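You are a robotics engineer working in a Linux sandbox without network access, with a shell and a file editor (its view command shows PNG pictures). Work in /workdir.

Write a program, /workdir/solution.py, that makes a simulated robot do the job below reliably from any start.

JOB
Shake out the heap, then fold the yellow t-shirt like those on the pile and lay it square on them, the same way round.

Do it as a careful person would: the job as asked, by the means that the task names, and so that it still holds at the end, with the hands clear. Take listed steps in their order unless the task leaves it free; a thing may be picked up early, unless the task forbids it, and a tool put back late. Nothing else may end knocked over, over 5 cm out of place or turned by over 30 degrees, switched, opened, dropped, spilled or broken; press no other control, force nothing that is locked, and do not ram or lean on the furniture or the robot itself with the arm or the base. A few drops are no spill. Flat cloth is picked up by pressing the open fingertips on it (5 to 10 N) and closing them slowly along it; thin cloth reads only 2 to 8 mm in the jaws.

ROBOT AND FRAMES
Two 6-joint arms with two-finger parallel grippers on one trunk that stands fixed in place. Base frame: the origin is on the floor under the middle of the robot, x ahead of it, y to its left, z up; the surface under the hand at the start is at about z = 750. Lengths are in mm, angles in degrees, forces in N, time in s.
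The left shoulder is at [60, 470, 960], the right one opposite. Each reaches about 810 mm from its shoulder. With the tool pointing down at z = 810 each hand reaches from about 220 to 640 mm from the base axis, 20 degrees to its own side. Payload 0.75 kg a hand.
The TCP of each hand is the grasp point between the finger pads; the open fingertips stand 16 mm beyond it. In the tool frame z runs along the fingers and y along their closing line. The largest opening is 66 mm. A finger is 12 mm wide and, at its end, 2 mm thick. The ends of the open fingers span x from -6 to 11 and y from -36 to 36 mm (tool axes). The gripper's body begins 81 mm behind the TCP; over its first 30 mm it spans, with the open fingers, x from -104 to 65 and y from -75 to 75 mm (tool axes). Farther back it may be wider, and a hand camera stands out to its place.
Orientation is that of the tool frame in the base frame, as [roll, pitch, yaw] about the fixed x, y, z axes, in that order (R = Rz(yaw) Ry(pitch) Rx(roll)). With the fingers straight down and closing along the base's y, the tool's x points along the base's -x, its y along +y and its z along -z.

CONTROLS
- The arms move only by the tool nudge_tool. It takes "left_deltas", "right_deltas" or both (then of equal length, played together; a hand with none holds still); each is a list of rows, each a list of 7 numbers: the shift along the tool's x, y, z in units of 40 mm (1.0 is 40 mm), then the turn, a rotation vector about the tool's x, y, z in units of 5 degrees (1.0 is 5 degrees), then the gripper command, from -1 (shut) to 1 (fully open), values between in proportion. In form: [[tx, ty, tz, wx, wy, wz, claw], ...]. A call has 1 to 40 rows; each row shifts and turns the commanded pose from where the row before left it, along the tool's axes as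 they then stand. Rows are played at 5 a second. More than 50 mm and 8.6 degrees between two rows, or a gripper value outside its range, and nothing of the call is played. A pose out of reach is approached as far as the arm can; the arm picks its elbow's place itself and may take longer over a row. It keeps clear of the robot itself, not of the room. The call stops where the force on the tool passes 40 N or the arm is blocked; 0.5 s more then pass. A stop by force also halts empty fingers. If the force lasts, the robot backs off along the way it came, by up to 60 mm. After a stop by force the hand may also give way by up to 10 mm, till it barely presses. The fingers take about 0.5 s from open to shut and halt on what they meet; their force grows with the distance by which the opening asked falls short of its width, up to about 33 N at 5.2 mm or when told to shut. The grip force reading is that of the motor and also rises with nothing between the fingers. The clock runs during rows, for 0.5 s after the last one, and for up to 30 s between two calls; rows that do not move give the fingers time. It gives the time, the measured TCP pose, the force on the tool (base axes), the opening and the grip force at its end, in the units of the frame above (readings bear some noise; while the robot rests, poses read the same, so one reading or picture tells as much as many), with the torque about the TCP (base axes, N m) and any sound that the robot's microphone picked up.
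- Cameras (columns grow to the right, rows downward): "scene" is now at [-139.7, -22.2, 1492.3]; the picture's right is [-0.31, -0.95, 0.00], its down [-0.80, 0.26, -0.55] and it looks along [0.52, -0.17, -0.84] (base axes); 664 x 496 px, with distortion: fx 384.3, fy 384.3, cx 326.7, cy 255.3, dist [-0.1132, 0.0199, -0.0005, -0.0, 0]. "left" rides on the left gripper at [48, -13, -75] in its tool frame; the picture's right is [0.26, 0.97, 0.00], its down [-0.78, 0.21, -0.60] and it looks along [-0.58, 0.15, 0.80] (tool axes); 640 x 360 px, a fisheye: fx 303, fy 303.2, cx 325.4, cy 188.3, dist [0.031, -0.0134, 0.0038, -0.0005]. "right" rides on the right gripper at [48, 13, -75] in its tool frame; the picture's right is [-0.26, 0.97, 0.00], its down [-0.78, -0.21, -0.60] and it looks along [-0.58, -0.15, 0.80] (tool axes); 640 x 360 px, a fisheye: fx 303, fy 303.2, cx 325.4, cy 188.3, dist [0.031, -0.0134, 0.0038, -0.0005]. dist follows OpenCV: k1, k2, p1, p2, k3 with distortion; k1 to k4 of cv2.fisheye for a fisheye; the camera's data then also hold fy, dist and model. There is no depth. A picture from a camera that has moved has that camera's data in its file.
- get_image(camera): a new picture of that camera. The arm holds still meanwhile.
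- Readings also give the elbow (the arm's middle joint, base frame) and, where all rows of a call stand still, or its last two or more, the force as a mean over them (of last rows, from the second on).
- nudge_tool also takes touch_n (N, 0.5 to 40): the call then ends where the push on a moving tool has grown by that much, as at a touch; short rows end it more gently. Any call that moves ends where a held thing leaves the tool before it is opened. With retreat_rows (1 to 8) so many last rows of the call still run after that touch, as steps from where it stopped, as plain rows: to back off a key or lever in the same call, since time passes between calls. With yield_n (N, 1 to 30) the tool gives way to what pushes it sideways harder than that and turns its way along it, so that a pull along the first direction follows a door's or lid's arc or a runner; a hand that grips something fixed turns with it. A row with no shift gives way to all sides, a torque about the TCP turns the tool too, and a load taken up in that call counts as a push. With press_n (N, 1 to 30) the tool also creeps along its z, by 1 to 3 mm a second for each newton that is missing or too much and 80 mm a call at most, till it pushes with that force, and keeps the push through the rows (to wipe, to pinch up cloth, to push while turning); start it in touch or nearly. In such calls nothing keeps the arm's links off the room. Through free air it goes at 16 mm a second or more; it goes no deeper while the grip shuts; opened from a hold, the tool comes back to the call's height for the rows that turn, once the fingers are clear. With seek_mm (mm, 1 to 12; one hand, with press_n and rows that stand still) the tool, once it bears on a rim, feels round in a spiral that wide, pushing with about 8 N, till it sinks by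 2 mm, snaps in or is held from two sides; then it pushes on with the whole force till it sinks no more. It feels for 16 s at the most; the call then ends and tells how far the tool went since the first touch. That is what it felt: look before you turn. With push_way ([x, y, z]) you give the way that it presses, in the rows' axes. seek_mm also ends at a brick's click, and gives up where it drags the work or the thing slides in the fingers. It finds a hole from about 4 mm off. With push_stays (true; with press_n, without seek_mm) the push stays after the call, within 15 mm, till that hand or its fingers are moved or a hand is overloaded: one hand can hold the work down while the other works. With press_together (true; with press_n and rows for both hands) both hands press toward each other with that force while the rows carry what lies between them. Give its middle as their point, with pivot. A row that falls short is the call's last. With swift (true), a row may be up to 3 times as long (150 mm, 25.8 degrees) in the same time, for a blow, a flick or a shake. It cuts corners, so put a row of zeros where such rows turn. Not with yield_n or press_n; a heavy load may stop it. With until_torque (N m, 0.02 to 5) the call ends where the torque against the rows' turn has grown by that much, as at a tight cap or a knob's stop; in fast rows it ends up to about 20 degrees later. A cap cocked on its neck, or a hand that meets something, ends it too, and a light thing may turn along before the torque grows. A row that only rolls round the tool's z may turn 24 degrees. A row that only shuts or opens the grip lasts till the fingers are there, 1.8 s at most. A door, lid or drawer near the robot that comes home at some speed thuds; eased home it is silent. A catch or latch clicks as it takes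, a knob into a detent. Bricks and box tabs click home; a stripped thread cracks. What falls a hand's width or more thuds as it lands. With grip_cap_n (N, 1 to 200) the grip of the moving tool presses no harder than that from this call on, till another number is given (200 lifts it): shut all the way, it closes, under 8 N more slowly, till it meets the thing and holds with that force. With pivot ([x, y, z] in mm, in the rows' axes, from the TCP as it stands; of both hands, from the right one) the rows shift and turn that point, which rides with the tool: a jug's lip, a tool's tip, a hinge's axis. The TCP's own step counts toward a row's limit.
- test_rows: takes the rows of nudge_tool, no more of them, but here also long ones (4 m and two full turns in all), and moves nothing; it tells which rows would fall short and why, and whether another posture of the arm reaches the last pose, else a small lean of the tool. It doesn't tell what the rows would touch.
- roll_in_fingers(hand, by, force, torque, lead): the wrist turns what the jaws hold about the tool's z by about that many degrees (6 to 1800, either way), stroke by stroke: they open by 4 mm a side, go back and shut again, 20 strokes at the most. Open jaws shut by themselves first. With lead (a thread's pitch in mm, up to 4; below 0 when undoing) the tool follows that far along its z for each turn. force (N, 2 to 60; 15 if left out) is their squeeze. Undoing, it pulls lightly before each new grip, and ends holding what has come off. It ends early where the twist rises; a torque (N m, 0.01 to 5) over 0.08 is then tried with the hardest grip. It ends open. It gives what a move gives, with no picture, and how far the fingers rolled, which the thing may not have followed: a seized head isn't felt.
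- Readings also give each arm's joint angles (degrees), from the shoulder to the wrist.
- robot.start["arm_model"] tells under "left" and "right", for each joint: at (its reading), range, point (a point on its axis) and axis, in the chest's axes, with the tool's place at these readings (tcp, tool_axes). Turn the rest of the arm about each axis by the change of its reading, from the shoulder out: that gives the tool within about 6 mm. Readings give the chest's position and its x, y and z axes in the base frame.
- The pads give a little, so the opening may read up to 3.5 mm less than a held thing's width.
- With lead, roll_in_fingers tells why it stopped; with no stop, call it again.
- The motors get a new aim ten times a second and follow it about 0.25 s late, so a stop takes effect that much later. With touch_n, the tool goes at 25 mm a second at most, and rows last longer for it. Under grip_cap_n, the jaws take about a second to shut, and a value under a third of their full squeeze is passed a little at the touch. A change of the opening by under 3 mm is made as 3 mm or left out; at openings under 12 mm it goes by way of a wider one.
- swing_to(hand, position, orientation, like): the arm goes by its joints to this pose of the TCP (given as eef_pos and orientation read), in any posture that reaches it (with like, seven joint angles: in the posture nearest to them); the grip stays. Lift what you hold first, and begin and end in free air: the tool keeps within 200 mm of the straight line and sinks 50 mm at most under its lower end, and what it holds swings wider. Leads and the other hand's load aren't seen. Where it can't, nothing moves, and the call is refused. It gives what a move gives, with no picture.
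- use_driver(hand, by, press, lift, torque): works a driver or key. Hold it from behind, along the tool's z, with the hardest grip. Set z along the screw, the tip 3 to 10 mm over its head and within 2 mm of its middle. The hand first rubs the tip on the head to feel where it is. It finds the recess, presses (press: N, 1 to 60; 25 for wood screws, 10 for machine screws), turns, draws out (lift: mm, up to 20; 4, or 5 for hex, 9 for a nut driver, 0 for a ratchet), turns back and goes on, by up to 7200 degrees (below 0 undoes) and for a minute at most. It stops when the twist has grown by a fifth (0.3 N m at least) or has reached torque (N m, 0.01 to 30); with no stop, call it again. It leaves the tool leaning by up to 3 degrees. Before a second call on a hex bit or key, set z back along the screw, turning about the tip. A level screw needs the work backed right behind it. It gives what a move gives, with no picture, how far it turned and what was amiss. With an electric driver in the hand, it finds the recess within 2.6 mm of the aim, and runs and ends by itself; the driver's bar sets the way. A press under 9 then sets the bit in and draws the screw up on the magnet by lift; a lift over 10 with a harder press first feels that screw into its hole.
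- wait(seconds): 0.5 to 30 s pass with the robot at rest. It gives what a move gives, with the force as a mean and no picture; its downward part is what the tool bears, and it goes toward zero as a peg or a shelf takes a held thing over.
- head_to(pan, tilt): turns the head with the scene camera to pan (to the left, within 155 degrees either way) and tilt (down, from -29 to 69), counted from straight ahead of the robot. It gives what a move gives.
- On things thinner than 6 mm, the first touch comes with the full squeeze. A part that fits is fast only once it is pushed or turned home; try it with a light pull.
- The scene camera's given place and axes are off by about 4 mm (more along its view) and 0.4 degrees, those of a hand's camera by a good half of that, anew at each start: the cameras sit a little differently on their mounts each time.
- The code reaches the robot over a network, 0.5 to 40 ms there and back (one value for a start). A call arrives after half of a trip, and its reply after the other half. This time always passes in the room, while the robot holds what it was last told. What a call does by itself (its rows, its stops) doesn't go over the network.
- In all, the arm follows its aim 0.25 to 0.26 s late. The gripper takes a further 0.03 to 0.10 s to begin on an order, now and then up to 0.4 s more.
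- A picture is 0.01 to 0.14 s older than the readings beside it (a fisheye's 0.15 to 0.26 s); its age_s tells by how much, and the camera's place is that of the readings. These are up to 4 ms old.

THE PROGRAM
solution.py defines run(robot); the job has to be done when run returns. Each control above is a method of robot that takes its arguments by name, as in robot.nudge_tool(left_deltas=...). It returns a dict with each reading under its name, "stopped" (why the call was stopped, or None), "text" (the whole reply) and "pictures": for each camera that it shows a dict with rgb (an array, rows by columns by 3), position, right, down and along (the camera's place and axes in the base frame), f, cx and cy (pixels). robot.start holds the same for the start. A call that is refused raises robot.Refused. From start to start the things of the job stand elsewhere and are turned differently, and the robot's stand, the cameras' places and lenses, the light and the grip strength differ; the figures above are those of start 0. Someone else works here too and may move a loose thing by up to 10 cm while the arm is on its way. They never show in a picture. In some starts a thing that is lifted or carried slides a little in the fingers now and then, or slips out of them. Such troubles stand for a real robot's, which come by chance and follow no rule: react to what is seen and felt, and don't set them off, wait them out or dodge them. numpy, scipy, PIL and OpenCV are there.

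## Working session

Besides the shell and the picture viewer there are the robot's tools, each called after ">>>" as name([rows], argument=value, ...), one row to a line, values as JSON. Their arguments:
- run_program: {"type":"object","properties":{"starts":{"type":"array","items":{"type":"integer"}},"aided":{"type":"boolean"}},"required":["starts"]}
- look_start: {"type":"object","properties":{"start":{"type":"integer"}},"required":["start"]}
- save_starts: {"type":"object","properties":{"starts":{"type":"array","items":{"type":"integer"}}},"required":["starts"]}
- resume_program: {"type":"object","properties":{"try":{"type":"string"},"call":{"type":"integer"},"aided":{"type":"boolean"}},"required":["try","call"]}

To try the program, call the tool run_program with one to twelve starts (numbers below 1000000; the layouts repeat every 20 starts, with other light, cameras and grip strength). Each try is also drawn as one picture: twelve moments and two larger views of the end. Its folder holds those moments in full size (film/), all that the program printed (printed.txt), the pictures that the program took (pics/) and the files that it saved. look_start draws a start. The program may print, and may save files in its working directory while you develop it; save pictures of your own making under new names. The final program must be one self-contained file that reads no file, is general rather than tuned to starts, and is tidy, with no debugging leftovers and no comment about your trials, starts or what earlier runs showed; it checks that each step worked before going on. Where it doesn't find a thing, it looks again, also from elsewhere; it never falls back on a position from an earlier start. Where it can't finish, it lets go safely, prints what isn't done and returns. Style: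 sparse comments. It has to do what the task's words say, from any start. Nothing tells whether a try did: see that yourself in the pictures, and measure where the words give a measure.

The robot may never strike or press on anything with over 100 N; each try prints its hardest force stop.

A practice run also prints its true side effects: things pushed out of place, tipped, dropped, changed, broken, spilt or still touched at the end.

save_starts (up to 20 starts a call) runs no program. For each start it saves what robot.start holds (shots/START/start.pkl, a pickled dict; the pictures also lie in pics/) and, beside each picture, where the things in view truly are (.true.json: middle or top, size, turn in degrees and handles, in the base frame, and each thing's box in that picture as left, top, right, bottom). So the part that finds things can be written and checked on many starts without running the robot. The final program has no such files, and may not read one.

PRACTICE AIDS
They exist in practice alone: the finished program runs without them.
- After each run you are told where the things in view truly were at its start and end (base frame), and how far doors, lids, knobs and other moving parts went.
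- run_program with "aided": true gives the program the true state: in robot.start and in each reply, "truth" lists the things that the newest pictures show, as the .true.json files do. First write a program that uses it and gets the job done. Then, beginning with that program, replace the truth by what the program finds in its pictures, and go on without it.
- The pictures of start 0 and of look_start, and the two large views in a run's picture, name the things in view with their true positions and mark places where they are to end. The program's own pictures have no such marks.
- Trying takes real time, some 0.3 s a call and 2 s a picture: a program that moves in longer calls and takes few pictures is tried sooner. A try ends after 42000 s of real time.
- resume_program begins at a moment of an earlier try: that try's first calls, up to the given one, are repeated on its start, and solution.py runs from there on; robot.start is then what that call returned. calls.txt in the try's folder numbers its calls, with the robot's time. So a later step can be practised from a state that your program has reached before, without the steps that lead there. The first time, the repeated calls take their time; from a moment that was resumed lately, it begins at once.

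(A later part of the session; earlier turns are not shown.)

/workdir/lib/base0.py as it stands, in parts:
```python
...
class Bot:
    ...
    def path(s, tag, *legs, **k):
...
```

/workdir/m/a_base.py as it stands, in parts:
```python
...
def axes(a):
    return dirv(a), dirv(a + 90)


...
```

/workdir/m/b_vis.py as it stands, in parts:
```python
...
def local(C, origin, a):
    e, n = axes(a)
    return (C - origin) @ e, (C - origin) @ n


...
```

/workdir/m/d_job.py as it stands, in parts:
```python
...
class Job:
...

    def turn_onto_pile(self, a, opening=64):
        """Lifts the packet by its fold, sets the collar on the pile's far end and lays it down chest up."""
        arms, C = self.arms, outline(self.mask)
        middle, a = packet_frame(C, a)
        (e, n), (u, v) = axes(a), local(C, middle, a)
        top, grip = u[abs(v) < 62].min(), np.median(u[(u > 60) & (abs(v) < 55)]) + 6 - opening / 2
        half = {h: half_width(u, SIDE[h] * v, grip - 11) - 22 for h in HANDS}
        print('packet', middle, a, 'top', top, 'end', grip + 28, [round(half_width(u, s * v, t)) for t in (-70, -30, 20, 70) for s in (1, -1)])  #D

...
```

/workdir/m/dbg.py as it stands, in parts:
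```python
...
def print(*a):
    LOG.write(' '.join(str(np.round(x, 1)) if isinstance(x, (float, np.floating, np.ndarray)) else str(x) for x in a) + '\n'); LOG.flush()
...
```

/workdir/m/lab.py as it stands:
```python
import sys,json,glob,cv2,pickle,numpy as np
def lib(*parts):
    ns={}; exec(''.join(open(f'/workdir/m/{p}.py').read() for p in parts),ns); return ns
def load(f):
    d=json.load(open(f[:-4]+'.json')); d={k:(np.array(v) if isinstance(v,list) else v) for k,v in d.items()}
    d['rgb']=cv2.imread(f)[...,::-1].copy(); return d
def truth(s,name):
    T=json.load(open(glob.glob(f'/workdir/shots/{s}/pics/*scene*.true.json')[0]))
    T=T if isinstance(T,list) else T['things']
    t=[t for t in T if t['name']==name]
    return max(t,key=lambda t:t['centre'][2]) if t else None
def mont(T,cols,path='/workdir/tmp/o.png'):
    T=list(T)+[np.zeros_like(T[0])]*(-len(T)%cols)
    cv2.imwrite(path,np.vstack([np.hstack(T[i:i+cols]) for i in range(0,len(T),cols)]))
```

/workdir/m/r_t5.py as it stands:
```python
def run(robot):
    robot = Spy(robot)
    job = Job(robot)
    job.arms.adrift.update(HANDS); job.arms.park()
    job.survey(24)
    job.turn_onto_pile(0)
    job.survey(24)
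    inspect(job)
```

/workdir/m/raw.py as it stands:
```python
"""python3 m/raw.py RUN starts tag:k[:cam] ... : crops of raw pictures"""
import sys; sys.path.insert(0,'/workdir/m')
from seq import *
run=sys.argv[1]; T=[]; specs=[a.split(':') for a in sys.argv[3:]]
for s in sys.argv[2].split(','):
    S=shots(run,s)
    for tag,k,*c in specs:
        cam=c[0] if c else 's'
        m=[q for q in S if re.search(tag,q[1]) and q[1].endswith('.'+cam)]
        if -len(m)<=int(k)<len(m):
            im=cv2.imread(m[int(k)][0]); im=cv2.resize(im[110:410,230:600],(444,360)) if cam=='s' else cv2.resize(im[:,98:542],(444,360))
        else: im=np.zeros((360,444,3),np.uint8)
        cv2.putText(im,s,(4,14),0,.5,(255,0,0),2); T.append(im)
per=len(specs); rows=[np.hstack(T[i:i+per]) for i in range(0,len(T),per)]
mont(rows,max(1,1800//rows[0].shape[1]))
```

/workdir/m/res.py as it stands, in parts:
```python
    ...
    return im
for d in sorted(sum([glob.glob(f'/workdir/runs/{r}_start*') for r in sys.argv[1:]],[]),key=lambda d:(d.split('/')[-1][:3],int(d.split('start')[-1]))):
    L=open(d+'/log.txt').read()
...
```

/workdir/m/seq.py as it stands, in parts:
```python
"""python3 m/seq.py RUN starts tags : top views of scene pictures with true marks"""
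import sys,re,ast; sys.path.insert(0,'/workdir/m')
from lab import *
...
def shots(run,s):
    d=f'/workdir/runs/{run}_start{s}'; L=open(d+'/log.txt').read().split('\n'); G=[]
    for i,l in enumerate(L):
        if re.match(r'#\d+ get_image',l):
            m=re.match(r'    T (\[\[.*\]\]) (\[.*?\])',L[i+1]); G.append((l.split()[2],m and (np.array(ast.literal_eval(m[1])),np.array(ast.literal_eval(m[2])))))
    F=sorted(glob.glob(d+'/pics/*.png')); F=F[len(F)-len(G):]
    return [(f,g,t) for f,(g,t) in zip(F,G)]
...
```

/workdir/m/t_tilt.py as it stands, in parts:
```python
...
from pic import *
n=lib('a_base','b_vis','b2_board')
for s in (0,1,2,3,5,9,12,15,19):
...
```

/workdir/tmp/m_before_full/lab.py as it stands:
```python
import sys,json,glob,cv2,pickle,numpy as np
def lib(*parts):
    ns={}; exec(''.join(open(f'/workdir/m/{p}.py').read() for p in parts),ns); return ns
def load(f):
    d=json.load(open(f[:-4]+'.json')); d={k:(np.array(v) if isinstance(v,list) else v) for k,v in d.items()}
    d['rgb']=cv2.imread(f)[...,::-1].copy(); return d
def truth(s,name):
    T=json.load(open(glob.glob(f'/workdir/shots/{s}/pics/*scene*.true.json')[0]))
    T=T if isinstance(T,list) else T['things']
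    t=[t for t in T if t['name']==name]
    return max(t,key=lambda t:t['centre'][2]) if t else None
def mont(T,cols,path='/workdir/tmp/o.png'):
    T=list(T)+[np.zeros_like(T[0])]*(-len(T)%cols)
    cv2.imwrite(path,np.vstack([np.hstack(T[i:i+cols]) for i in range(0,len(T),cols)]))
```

View /workdir/tmp/o.png

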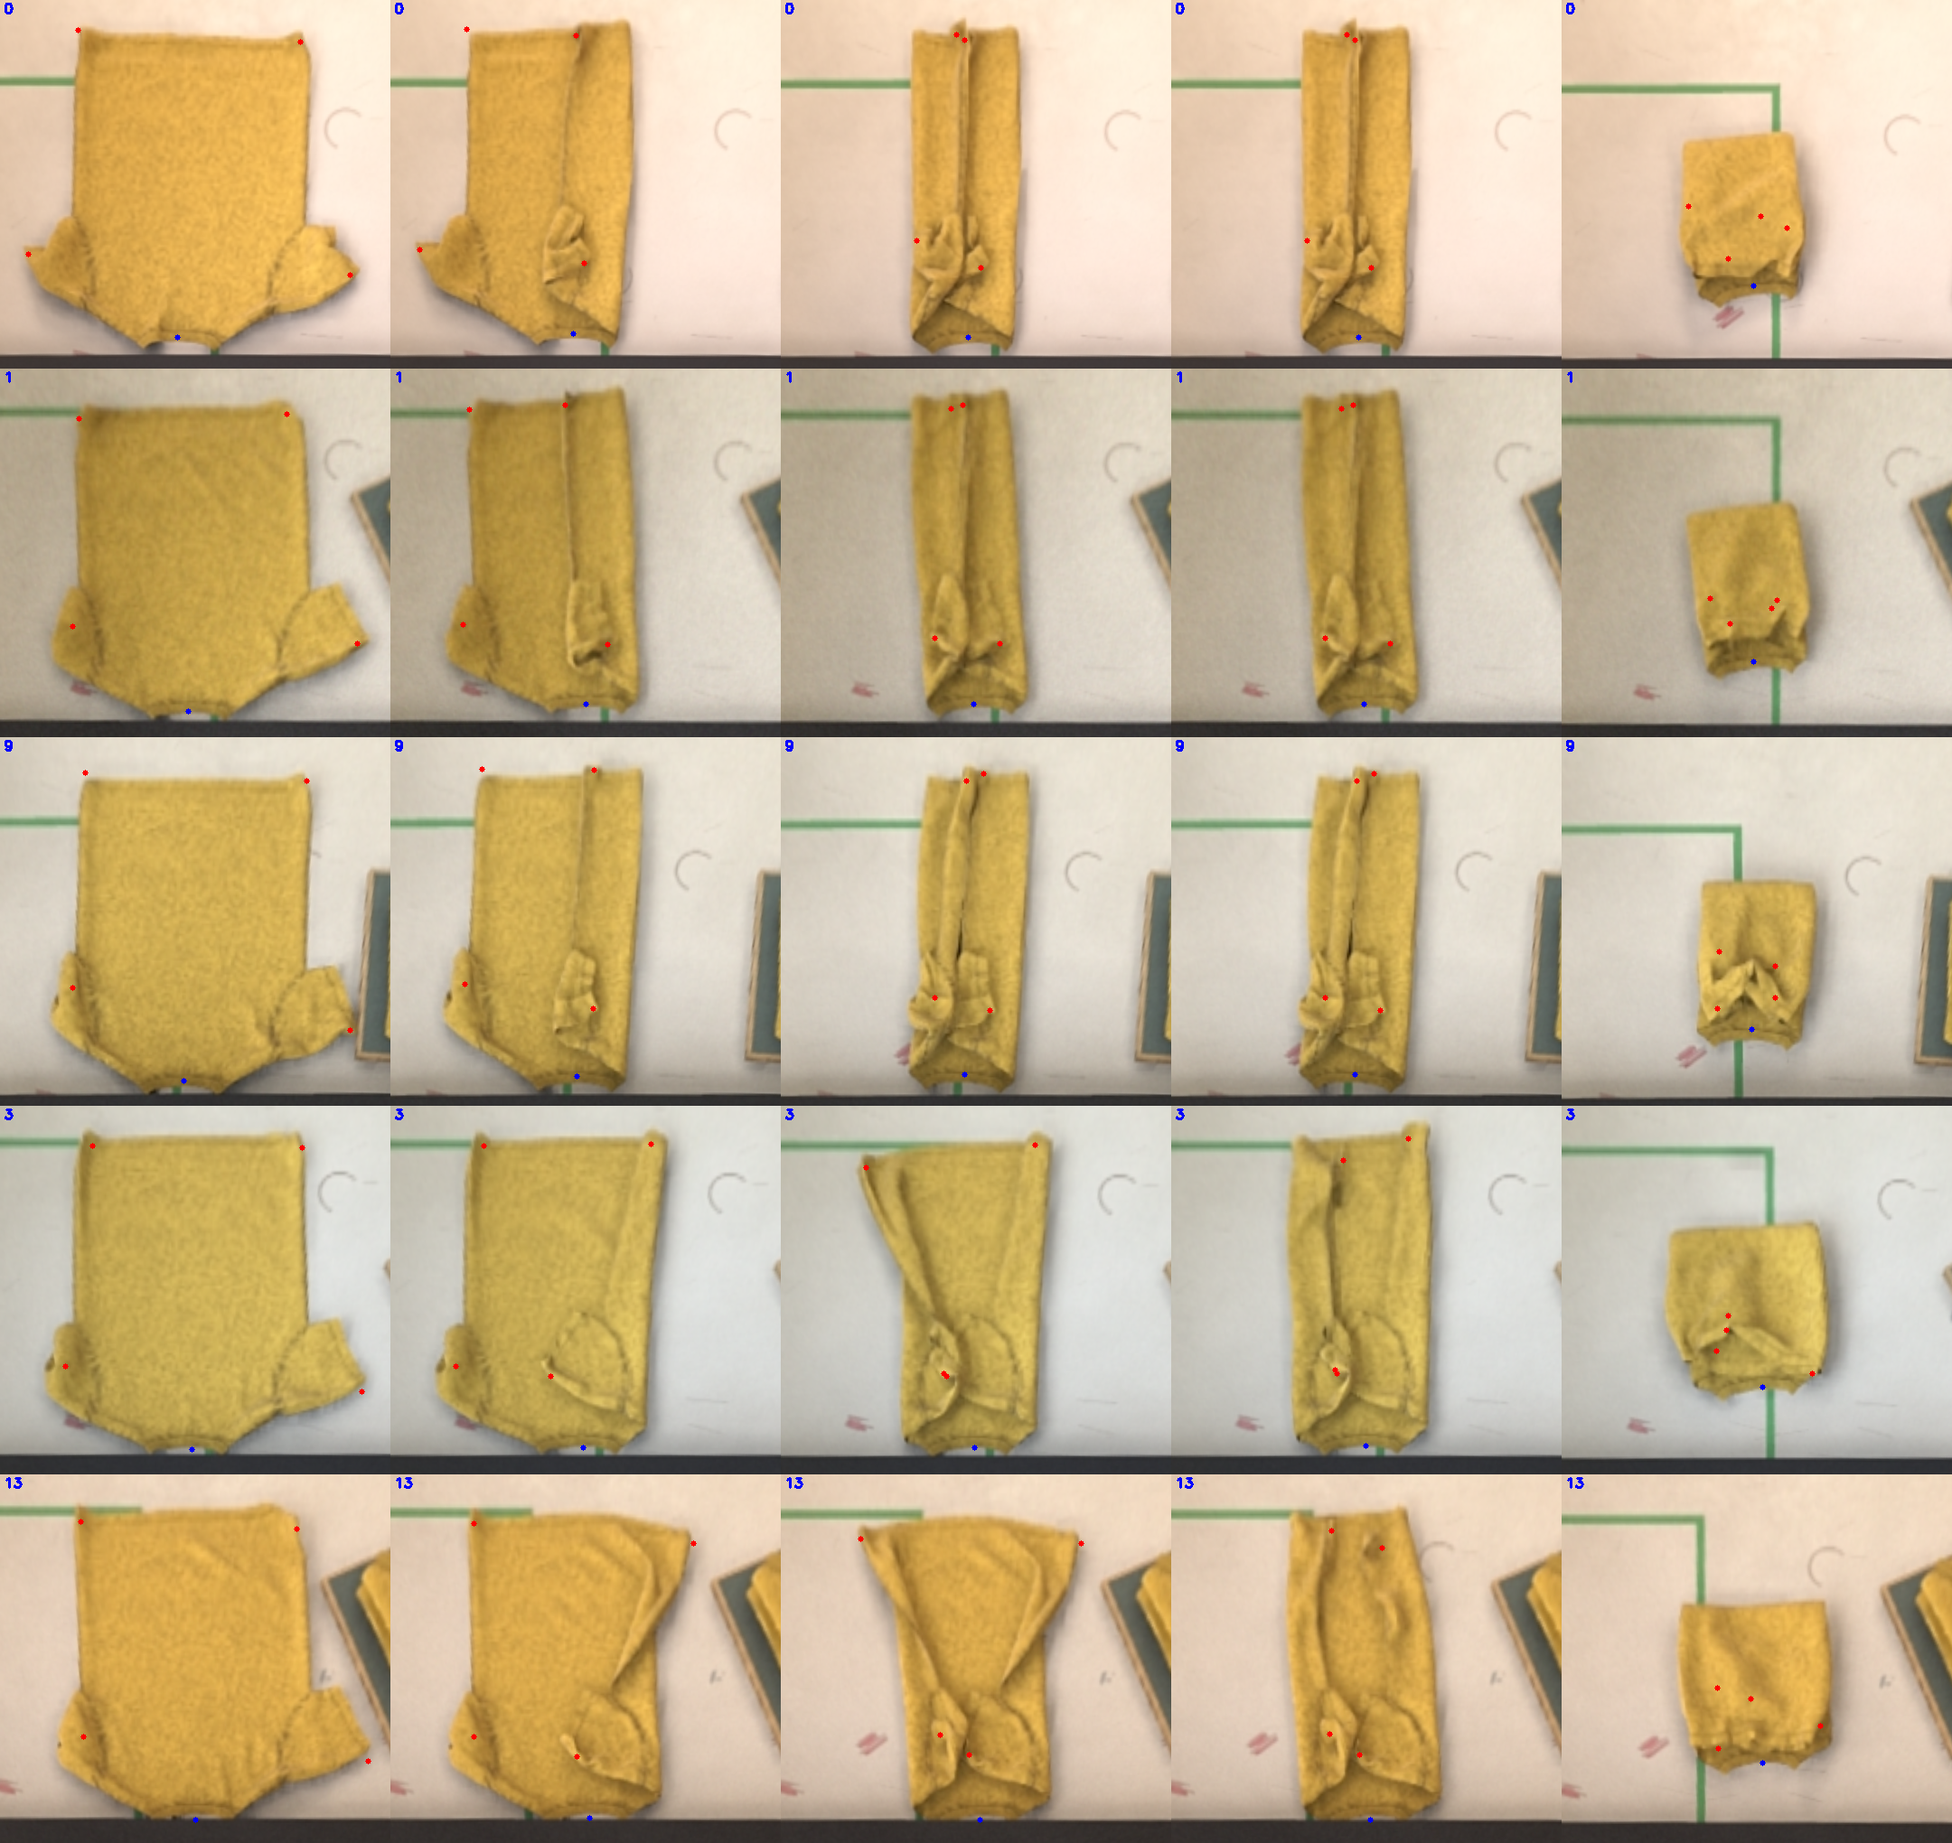

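```bash
cd /workdir; grep -n -E "^\s*def |'''|\"\"\"" m/x[6-9].py m/x1[01].py m/r_t5.py | cut -c1-190; grep -A42 "^carry {'left': \[1.0, -30" runs/031_start13/log.txt | cut -c1-200 | tail -22
```

```text
m/x6.py:3:    def __init__(self, robot):
m/x6.py:6:    def look(self, thick=8):
m/x6.py:12:    def slide_board(self, goal, tol=22, cloth=True):
m/x6.py:23:    def pinch(self, targets, opening):
m/x6.py:24:        """targets: hand -> (place, orientation). Lines each hand up by its camera, presses and closes."""
m/x6.py:26:        def over(z):
m/x6.py:41:    def fold_half(self, want=216):
m/x6.py:48:        def at(du, z):
m/x6.py:67:    def turn_over(self, w=56, inset=20):
m/x6.py:81:        def at(m, yaw, z, k=0):
m/x6.py:95:def blend(R0, R1, f):
m/x6.py:98:def run(robot):
m/x7.py:3:    def __init__(self, robot):
m/x7.py:6:    def look(self, thick=8):
m/x7.py:12:    def slide_board(self, goal, tol=22, cloth=True):
m/x7.py:23:    def pinch(self, targets, opening):
m/x7.py:24:        """targets: hand -> (place, orientation). Lines each hand up by its camera, presses and closes."""
m/x7.py:26:        def over(z):
m/x7.py:41:    def fold_half(self, want=216):
m/x7.py:48:        def at(du, z):
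m/x7.py:67:    def turn_over(self, w=46, inset=20, roll=0):
m/x7.py:76:        def hand(h, yaw, pitch, f, side=0):
m/x7.py:82:        def at(m, yaw, z, f, pitch=28):
m/x7.py:100:def blend(R0, R1, f):
m/x7.py:103:def run(robot):
m/x8.py:3:    def __init__(self, robot):
m/x8.py:6:    def look(self, thick=8):
m/x8.py:12:    def slide_board(self, goal, tol=22, cloth=True):
m/x8.py:23:    def pinch(self, targets, opening):
m/x8.py:24:        """targets: hand -> (place, orientation). Lines each hand up by its camera, presses and closes."""
m/x8.py:26:        def over(z):
m/x8.py:44:    def lay_on_pile(self, w=54, inset=18):
m/x8.py:52:        def hand(h, yaw, tilt, roll):
m/x8.py:58:        def at(m, yaw, z, tilt, roll):
m/x8.py:78:def run(robot):
m/x9.py:3:    def __init__(self, robot):
m/x9.py:6:    def look(self, thick=8):
m/x9.py:12:    def slide_board(self, goal, tol=22, cloth=True):
m/x9.py:23:    def line_up(self, targets, opening):
m/x9.py:24:        """Hovers over the targets (hand: place, orientation) and corrects them by the hands' cameras."""
m/x9.py:26:        def over(z):
m/x9.py:37:    def pinch(self, targets, opening):
m/x9.py:52:    def take_sides(self, o, a, at, V, roll, w):
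m/x9.py:68:    def let_go_sides(self, a):
m/x9.py:73:    def fold_half(self, want=219):
m/x9.py:80:        def at(u, z, tilt, roll):
m/x9.py:99:    def turn_over(self):
m/x9.py:109:        def at(m, yaw, z, tilt, roll):
m/x9.py:126:def run(robot):
m/x10.py:3:    def __init__(self, robot):
m/x10.py:6:    def look(self, thick=8):
m/x10.py:12:    def slide_board(self, goal, tol=22, cloth=True):
m/x10.py:23:    def line_up(self, targets, opening):
m/x10.py:24:        """Hovers over the targets (hand: place, orientation) and corrects them by the hands' cameras."""
m/x10.py:26:        def over(z):
m/x10.py:37:    def pinch(self, targets, opening):
m/x10.py:52:    def take_sides(self, o, a, at, V, roll, w):
m/x10.py:68:    def let_go_sides(self, a):
m/x10.py:73:    def fold_half(self, want=219):
m/x10.py:80:        def at(u, z, tilt, roll):
m/x10.py:99:    def turn_over(self, w=60, inset=22):
m/x10.py:107:        def hand(h, yaw, side=0):
m/x10.py:115:        def at(m, yaw, z, side=0):
m/x10.py:133:def run(robot):
m/x11.py:3:    def __init__(self, robot):
m/x11.py:6:    def look(self, thick=8):
m/x11.py:12:    def slide_board(self, goal, tol=22, cloth=True):
m/x11.py:23:    def line_up(self, targets, opening):
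m/x11.py:24:        """Hovers over the targets (hand: place, orientation) and corrects them by the hands' cameras."""
m/x11.py:26:        def over(z):
m/x11.py:37:    def pinch(self, targets, opening):
m/x11.py:52:    def take_sides(self, o, a, at, V, roll, w):
m/x11.py:68:    def let_go_sides(self, a):
m/x11.py:73:    def fold_half(self, want=219):
m/x11.py:80:        def at(u, z, tilt, roll):
m/x11.py:99:    def turn_over(self, w=60, h='right'):
m/x11.py:105:        def hand(yaw, side=0):
m/x11.py:112:        def at(m, yaw, z, side=0):
m/x11.py:131:def run(robot):
m/r_t5.py:1:def run(robot):
    r [627, -121, 751] lag [5, 7, 18] F [-8, -4, 10] w 2.1 q [-2, 55, 30]
#82 nudge_tool pinch<take<carry dt 14 14:29 clock 91.8 stop None
    l [619, 154, 752] lag [5, -2, 12] F [-14, 7, 11] w 2.4 q [5, 65, 28]
    r [627, -121, 751] lag [5, 7, 16] F [-13, -8, 9] w 2.1 q [-2, 55, 30]
#83 nudge_tool carry<hem<singly dt 47 14:30 clock 94.0 stop None
    l [630, 50, 770] lag [2, 0, 2] F [0, 0, 3] w 2.2 q [13, 46, 29]
    r [629, -26, 773] lag [0, 4, 5] F [0, 1, 3] w 2.0 q [4, 40, 33]
#84 get_image carry<hem<singly.s dt 2 14:30 clock None stop None
    T [[621, 55, 773], [598, -38, 771], [312, 9, 774], [341, 51, 777]] [222.0, -6.0, 753.0] 0.5 794.0
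#85 nudge_tool carry<hem<singly dt 33 14:31 clock 95.5 stop None
    l [622, 48, 835] lag [-6, -2, -25] F [0, 1, -4] w 22.3 q [13, 55, 31]
    r [622, -29, 836] lag [-7, 1, -24] F [0, 0, -4] w 21.8 q [4, 49, 33]
#86 nudge_tool park<carry<hem dt 4 14:31 clock 97.4 stop None
    l [291, 497, 1028] lag [1, -3, -2] F [6, 0, 2] w 46.3 q [1, 87, -17]
    r [293, -499, 1027] lag [3, 1, -3] F [5, 0, 3] w 45.9 q [1, 87, -18]
#87 get_image look<measure.s dt 1 14:31 clock None stop None
    T [[622, 48, 762], [598, -22, 767], [312, 9, 774], [341, 51, 777]] [222.0, -6.0, 753.0] 0.5 790.0
measure 2.3 4.1 [94, 75, 102, 91, 101, 99, 95, 101, 92, 100]
#88 get_image look<fold_half.s dt 1 14:31 clock None stop None
    T [[622, 48, 762], [598, -22, 767], [312, 9, 774], [341, 51, 777]] [222.0, -6.0, 753.0] 0.5 790.0
strip [645.1  23.7] 4.7 [85, 82, 97, 96, 98, 100, 97, 97, 98, 95]
#89 nudge_tool hover<line_up<fold_half dt 6 14:31 clock 101.0 stop None
```

```bash
cd /workdir; cat > m/hang.py <<'E'
"""python3 m/hang.py RUN : the neck's place on the table, hanging and at the end"""
import sys,re,ast; sys.path.insert(0,'/workdir/m')
from seq import *
n=lib('a_base','b_vis','b2_board'); local,axes,dirv=n['local'],n['axes'],n['dirv']
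A=lambda s:np.array(re.findall(r'-?\d+\.?\d*(?:e[-+]\d+)?',s),float)
T=[]
for d in sorted(sum([glob.glob(f'/workdir/runs/{r}_start*') for r in sys.argv[1:]],[]),key=lambda d:(d.split('/')[-1][:3],int(d.split('start')[-1]))):
    L=open(d+'/log.txt').read(); run,s=d.split('/')[-1].split('_start')
    if 'inspect' not in L: continue
    pre,post=L.rsplit('\npacket',1)
    bl=re.findall(r'^board (\[.*?\]) true (\[.*?\])',pre,re.M)[-1]; b,bt=A(bl[0]),A(bl[1])
    pk=A(post.split('\n')[0]); S=shots(run,s)
    k=[i for i,q in enumerate(S) if q[1].startswith('turn_onto_pile') and q[1].endswith('.s')]
    before=[q for q in S[:k[0]] if q[1].endswith('.s')][-1]
    hang=S[k[0]]; laid=S[k[-1]]; end=[q for q in S[k[-1]+1:] if q[1].endswith('.s')][0]
    blk=post.split('get_image turn_onto_pile')[0].split('\n'); l,r=[A(x)[:3] for x in blk if x.startswith('    l ') or x.startswith('    r ')][-2:]
    nk=lambda q:np.round(local(q[2][1][:2],bt[:2],bt[2])).astype(int).tolist()
    cam=b-bt
    e,nn=axes(b[2]); mid=(l+r)/2
    V,Z=np.meshgrid(np.arange(170,-170,-1.),np.arange(mid[2]+50,mid[2]-250,-1.))
    u0=local(mid[:2],b[:2],b[2])[0]
    im=n['sample'](load(hang[0]),b[:2]+u0*e+V[...,None]*nn,Z)
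    m=n['yellow'](im/np.array([230,220,210.])); 
    lab=cv2.connectedComponents(m)[1]; m=lab==lab[130,170]
    mids=[(V[0][m[i]].max()+V[0][m[i]].min())/2 if m[i].any() else 0 for i in (90,140,190)]
    print(s,'b',bt.round(),'cam',np.round(local(cam[:2],0,b[2])),'table v',round(local(before[2][1][:2],pk[:2]-cam[:2],pk[2])[1]),'hands',np.round(local(mid[:2],bt[:2],bt[2])),'dz',l[2]-r[2],'hang',nk(hang),'L',mid[2]-hang[2][1][2],'laid',nk(laid),'end',nk(end),'sil',mids)
    im=im[...,::-1].astype(np.uint8).copy(); cv2.line(im,(170,0),(170,300),(255,0,0),1); cv2.putText(im,s,(4,14),0,.5,(255,0,0),2); T.append(im)
mont(T,5)
E
python3 m/hang.py 029
```

```text
2 b [ 378. -210.   -5.] cam [ 4. -6.] table v 10 hands [132.  -7.] dz -3.0 hang [172, -14] L 181.5 laid [114, -18] end [110, -6] sil [np.float64(-4.0), np.float64(-8.0), np.float64(-12.0)]
4 b [ 417. -248.   16.] cam [-4. -1.] table v -22 hands [135. -12.] dz -6.0 hang [132, -47] L 178.0 laid [109, -40] end [88, -14] sil [np.float64(-22.5), np.float64(-30.5), np.float64(-50.5)]
6 b [ 404. -225.    4.] cam [1. 9.] table v 25 hands [131.   4.] dz 12.0 hang [140, 41] L 180.0 laid [112, 27] end [91, 38] sil [np.float64(-0.5), np.float64(1.5), np.float64(1.0)]
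8 b [ 392. -240.    7.] cam [ 1. -4.] table v 12 hands [132.   1.] dz 6.0 hang [160, 29] L 180.0 laid [99, 12] end [92, 9] sil [np.float64(-9.0), np.float64(-12.0), np.float64(-15.0)]
11 b [ 396. -251.   15.] cam [3. 3.] table v -6 hands [134.   7.] dz 4.0 hang [168, 13] L 192.0 laid [120, 18] end [96, 23] sil [np.float64(4.0), np.float64(5.0), np.float64(2.5)]
12 b [ 424. -248.   17.] cam [ 0. -3.] table v 5 hands [145.  -6.] dz 3.0 hang [163, -23] L 201.5 laid [121, -15] end [109, -5] sil [np.float64(-24.5), np.float64(-37.5), np.float64(-48.5)]
13 b [ 437. -249.   19.] cam [12.  0.] table v 10 hands [134.   0.] dz 0.0 hang [150, 11] L 187.0 laid [107, 16] end [97, 21] sil [np.float64(0.5), np.float64(-4.0), np.float64(-11.0)]
16 b [ 372. -251.   10.] cam [-2. -5.] table v 19 hands [134.  -2.] dz -1.0 hang [169, 8] L 191.5 laid [118, 10] end [94, 38] sil [np.float64(-7.0), np.float64(-6.0), np.float64(-14.0)]
17 b [ 400. -253.   12.] cam [ 5. -1.] table v 18 hands [135.   5.] dz 11.0 hang [155, 46] L 166.5 laid [104, 39] end [87, 48] sil [np.float64(7.5), np.float64(8.0), np.float64(-1.5)]
18 b [ 492. -349.  -12.] cam [6. 4.] table v 3 hands [ 80. 213.] dz -5.0 hang [131, 220] L 210.5 laid [88, 180] end [67, 172] sil [np.float64(-15.0), np.float64(-20.0), np.float64(-20.5)]
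```

View /workdir/tmp/o.png

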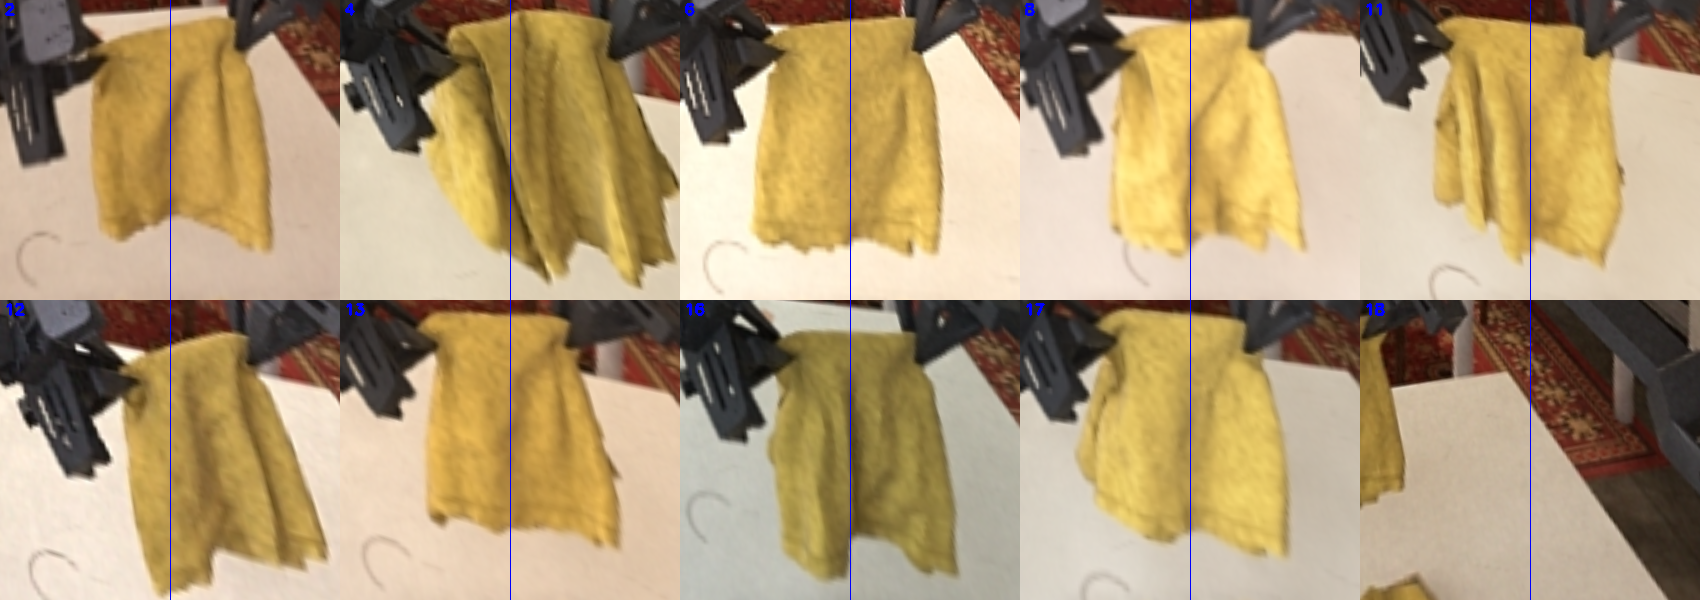

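```bash
cd /workdir; for s in 2 4 6 8 11 12 13 16 17 18; do echo "== $s"; grep -A2 "nudge_tool turn_onto_pile" runs/029_start$s/log.txt | grep -v "^--" | tail -6 | cut -c1-120; done; tail -22 runs/029_start13/calls.txt | head -8 | cut -c1-400
```

```text
== 2
#126 nudge_tool turn_onto_pile<do dt 73 13:33 clock 162.2 stop None
    l [329, -152, 823] lag [2, -3, -1] F [5, -16, 0] w 6.5 q [-15, 29, -23]
    r [317, -273, 832] lag [3, 7, 8] F [2, 5, 2] w 8.2 q [108, 15, -164]
#130 nudge_tool turn_onto_pile<do dt 77 13:35 clock 166.4 stop None
    l [269, -139, 881] lag [2, 5, -19] F [0, 2, -5] w 25.6 q [15, 56, -34]
    r [248, -274, 897] lag [-6, 0, -3] F [-1, 0, -5] w 26.0 q [25, 45, -69]
== 4
#116 nudge_tool turn_onto_pile<do dt 51 13:34 clock 148.4 stop None
    l [345, -205, 817] lag [2, 3, -7] F [-5, 19, 4] w 2.6 q [-32, 44, 11]
    r [376, -338, 828] lag [1, 7, 4] F [1, 1, 4] w 7.2 q [67, 29, -165]
#120 nudge_tool turn_onto_pile<do dt 169 13:37 clock 160.4 stop None
    l [285, -221, 872] lag [-2, 4, -28] F [-1, 2, -4] w 25.6 q [2, 48, -3]
    r [314, -361, 896] lag [-3, 2, -4] F [1, -1, -5] w 26.4 q [26, 63, -113]
== 6
#120 nudge_tool turn_onto_pile<do dt 73 13:29 clock 156.2 stop None
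    l [341, -155, 824] lag [6, 2, 0] F [3, -5, 2] w 6.2 q [-24, 36, -8]
    r [355, -295, 831] lag [5, 2, 7] F [1, 0, 2] w 5.7 q [87, 14, -160]
#124 nudge_tool turn_onto_pile<do dt 260 13:33 clock 168.4 stop None
    l [274, -155, 876] lag [0, 6, -24] F [-1, 2, -5] w 25.5 q [9, 55, -21]
    r [286, -300, 896] lag [-4, 1, -4] F [-2, 0, -4] w 25.7 q [28, 52, -90]
== 8
#121 nudge_tool turn_onto_pile<do dt 89 13:30 clock 155.3 stop None
    l [325, -187, 830] lag [5, 1, 6] F [2, -6, 3] w 7.2 q [-25, 45, -5]
    r [335, -312, 831] lag [2, 3, 6] F [2, 0, 3] w 7.6 q [87, 18, -166]
#125 nudge_tool turn_onto_pile<do dt 73 13:31 clock 158.3 stop None
    l [259, -192, 880] lag [-2, 4, -20] F [-2, 3, -4] w 26.2 q [6, 60, -13]
    r [268, -319, 898] lag [-5, 3, -2] F [-1, 1, -6] w 25.5 q [28, 55, -96]
== 11
#113 nudge_tool turn_onto_pile<do dt 76 13:32 clock 141.5 stop None
    l [322, -199, 827] lag [4, 2, 2] F [-3, 12, 4] w 6.7 q [-26, 48, 5]
    r [358, -323, 829] lag [1, 6, 5] F [1, 2, 4] w 7.0 q [73, 26, -166]
#117 nudge_tool turn_onto_pile<do dt 68 13:33 clock 144.4 stop None
    l [261, -213, 876] lag [1, 3, -24] F [5, -18, -2] w 25.9 q [4, 52, -3]
    r [297, -345, 895] lag [-2, 0, -5] F [0, 0, -4] w 25.9 q [26, 60, -109]
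== 12
#109 nudge_tool turn_onto_pile<do dt 84 13:30 clock 143.2 stop None
    l [361, -212, 828] lag [7, 3, 4] F [-3, 11, 5] w 6.8 q [-26, 38, 11]
    r [387, -324, 828] lag [2, 5, 4] F [3, 1, 3] w 7.0 q [66, 29, -162]
#113 nudge_tool turn_onto_pile<do dt 64 13:32 clock 146.2 stop None
    l [294, -230, 874] lag [-3, 3, -26] F [4, -10, -3] w 25.6 q [4, 43, -3]
    r [323, -348, 894] lag [-5, -2, -6] F [1, 0, -5] w 26.0 q [25, 62, -113]
== 13
#116 nudge_tool turn_onto_pile<do dt 71 13:33 clock 147.3 stop None
    l [360, -212, 827] lag [4, 0, 3] F [-1, 3, 3] w 6.3 q [-28, 40, 14]
    r [402, -327, 831] lag [1, 7, 7] F [2, 3, 5] w 7.6 q [64, 32, -163]
#120 nudge_tool turn_onto_pile<do dt 173 13:36 clock 159.1 stop None
    l [301, -232, 883] lag [1, 0, -17] F [8, -22, -2] w 26.3 q [2, 41, 0]
    r [340, -354, 895] lag [-4, 0, -5] F [-1, -2, -4] w 25.8 q [25, 64, -115]
== 16
#114 nudge_tool turn_onto_pile<do dt 74 13:29 clock 140.1 stop None
    l [306, -202, 825] lag [3, 1, 1] F [-4, 16, 2] w 7.8 q [-24, 51, -1]
    r [331, -326, 829] lag [3, 4, 5] F [2, 0, 3] w 7.5 q [82, 22, -168]
#118 nudge_tool turn_onto_pile<do dt 75 13:30 clock 142.8 stop None
    l [243, -211, 876] lag [-1, 3, -24] F [4, -13, -2] w 26.0 q [6, 56, -8]
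    r [265, -339, 896] lag [-4, 1, -4] F [-2, 0, -5] w 25.7 q [27, 58, -103]
== 17
#111 nudge_tool turn_onto_pile<do dt 90 13:31 clock 140.5 stop None
    l [325, -200, 828] lag [4, -1, 4] F [0, -2, 2] w 7.8 q [-26, 50, 0]
    r [354, -323, 828] lag [2, 5, 4] F [0, 0, 4] w 5.8 q [78, 23, -165]
#115 nudge_tool turn_onto_pile<do dt 57 13:32 clock 143.1 stop None
    l [262, -210, 881] lag [-1, 1, -19] F [3, -9, -3] w 26.1 q [6, 56, -8]
    r [288, -336, 895] lag [-6, 3, -5] F [-1, 1, -4] w 25.8 q [27, 58, -104]
== 18
#124 nudge_tool turn_onto_pile<do dt 73 13:32 clock 167.5 stop None
    l [408, -164, 829] lag [5, -1, 5] F [1, 1, 3] w 7.7 q [-24, 49, -4]
    r [435, -263, 827] lag [2, 0, 2] F [7, 2, -2] w 7.0 q [58, 25, -143]
#128 nudge_tool turn_onto_pile<do dt 52 13:33 clock 170.0 stop None
    l [343, -178, 878] lag [-2, 2, -22] F [7, -16, -2] w 25.6 q [5, 56, -11]
    r [373, -280, 896] lag [-3, 0, -4] F [0, 0, -6] w 25.9 q [26, 62, -101]
114 144.5 s nudge_tool
115 144.5 s get_image
116 147.3 s nudge_tool
117 147.4 s get_image
118 147.4 s get_image
119 147.4 s get_image
120 159.1 s nudge_tool
121 161.5 s swing_to
```

```bash
cd /workdir; python3 m/raw.py 029 2,6,13,16 turn_onto_pile:0:l turn_onto_pile:0:r turn_onto_pile:1 push_back:0; cat m/dry.py m/fake.py
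```

```text
import sys,os,importlib.util; sys.path[:0]=['/workdir','/workdir/m']
os.chdir('/workdir/tmp')
sp=importlib.util.spec_from_file_location('fk','/workdir/m/fake.py'); fk=importlib.util.module_from_spec(sp); sp.loader.exec_module(fk)
import solution as so, numpy as np, cv2, time
def place(q,o,a): return np.array(o)+q[:,:1]*so.dirv(a)+q[:,1:]*so.dirv(a+90)
def sym(L): return np.array(L+[(u,-v) for u,v in L[::-1]],float)
AFTER_A=sym([(0,157),(-170,157),(-190,230),(-270,230)])
FLAT=sym([(0,157),(-260,157),(-300,230),(-370,210),(-432,50)])
STRIP=sym([(0,69),(-412,92),(-428,50),(-415,1)])
PACK=sym([(-152,95),(-352,88),(-371,50),(-358,1)])
real=so.shirt_mask
for s in map(int,sys.argv[1:]):
    f=fk.Fake(s); st={'k':0}; rng=np.random.default_rng(s); A=rng.uniform(-4,4); O=so.HEM+rng.uniform(-10,10,2)+[6,0]
    def sm(pic,pile,z):
        if st['k']==0: return real(pic,st['b0'],z)
        q={1:place(AFTER_A,(520,80),rng.uniform(-1,1)-15),2:place(FLAT,O,A),3:place(STRIP,O,A),4:place(PACK,O,A)}[st['k']]
        m=np.zeros((len(so.XS),len(so.YS)),np.uint8); cv2.fillPoly(m,[so.to_px(q).astype(np.int32)],1); return m
    so.shirt_mask=sm; so.hand_offset=lambda *a:np.zeros(6); so.find_tip=lambda pic,g,w,z:g
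    def board(pic=None,last=None):
        t=[t for t in f.truth if t['name']=='shirt board'][0]; return np.array([*t['centre'][:2],so.wrap(t['yaw']+90)])
    so.find_board=board; st['b0']=board()
    def stroke(arms,K,h,p,o=so.__dict__.setdefault('o_stroke',so.stroke)):
        o(arms,K,h,p); b=board(); d=K[-1,2]-K[0,2]; c=K[-1,:2]+so.turned(b[:2]-K[0,:2],d)+rng.normal(0,7,2); d+=rng.normal(0,3)
        print('   stroke',st['k'],h,p,np.round(b),'->',np.round(c),round(b[2]+d),'left',round(so.stretch_of_left(np.r_[c,b[2]+d])))
        for t in f.truth[1:]: t['centre'][:2]=c; t['yaw']=b[2]+d-90
    so.stroke=stroke
    def stage(name,k):
        o=so.__dict__.setdefault('o_'+name,getattr(so.Job,name))
        def g(self,*a,**kw):
            if name=='fold_half': st['k']=3
            r=o(self,*a,**kw); st['k']=k; return r
        setattr(so.Job,name,g)
    for name,k in (('hang_by_ends',1),('shake_by_hem',2),('fold_half',4)): stage(name,k)
    so.Job.stretch=lambda self,m,z,p,slack,span:(self.arms.move(so.pair(m,230 if span>300 else 152,z,p)),230 if span>300 else 152)[1]; so.table_mask=lambda p:((so.GRID[...,1]>-620)&(so.GRID[...,0]<900)).astype(np.uint8); so.Arms.width=lambda s,h:max(s.state[h+'_gripper_width'],7)
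    t0=time.time(); so.run(f); print(s,'time',round(f.t),'cpu',round(time.time()-t0),[l.strip().split(', in ')[-1] for l in open('log.txt') if 'SHORT' in l or 'Not done' in l or 'again' in l or 'File' in l]); os.system('cp log.txt last.txt'); so.LOG.truncate(0); so.LOG.seek(0)
import pickle, json, sys, numpy as np
sys.path.insert(0,'/workdir/lib')
import ik, fake as f0
from scipy.spatial.transform import Rotation as Rot
class Fake(f0.Fake):
    def swing_to(s, hand, position, orientation, like=None):
        s.p[hand]=np.array(position); s.R[hand]=Rot.from_euler('xyz',orientation,degrees=True).as_matrix()
        s.q[hand]=ik.ik(hand,np.array(like)[ik.J],s.p[hand],s.R[hand])[0]; s.t+=2
        return s.reply()
    def reply(s):
        r=f0.Fake.reply(s)
        for h in s.q: r[h+'_contact_force']=[0,0,max(0,3*(757-(s.p[h]+16*s.R[h][:,2])[2]))]
        return r
    def nudge_tool(s, **k):
        r=f0.Fake.nudge_tool(s, **k)
        for h in s.q:
            if s.q[h][4]<8 or abs(s.q[h][3])>140: s.w(h+' wrist',1,np.round(s.q[h]).tolist())
        if s.warn:
            f=sys._getframe(1); t=[]
            while f: t.append(f'{f.f_code.co_name}:{f.f_lineno}'); f=f.f_back
            w={k:v for k,v in s.warn.items() if 'low' not in k or 'pinch' not in str(t)}; s.warn={}
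            if w: print('   ',[x for x in t if not x.startswith(('move','call','nudge'))][:3],w)
        return r
```

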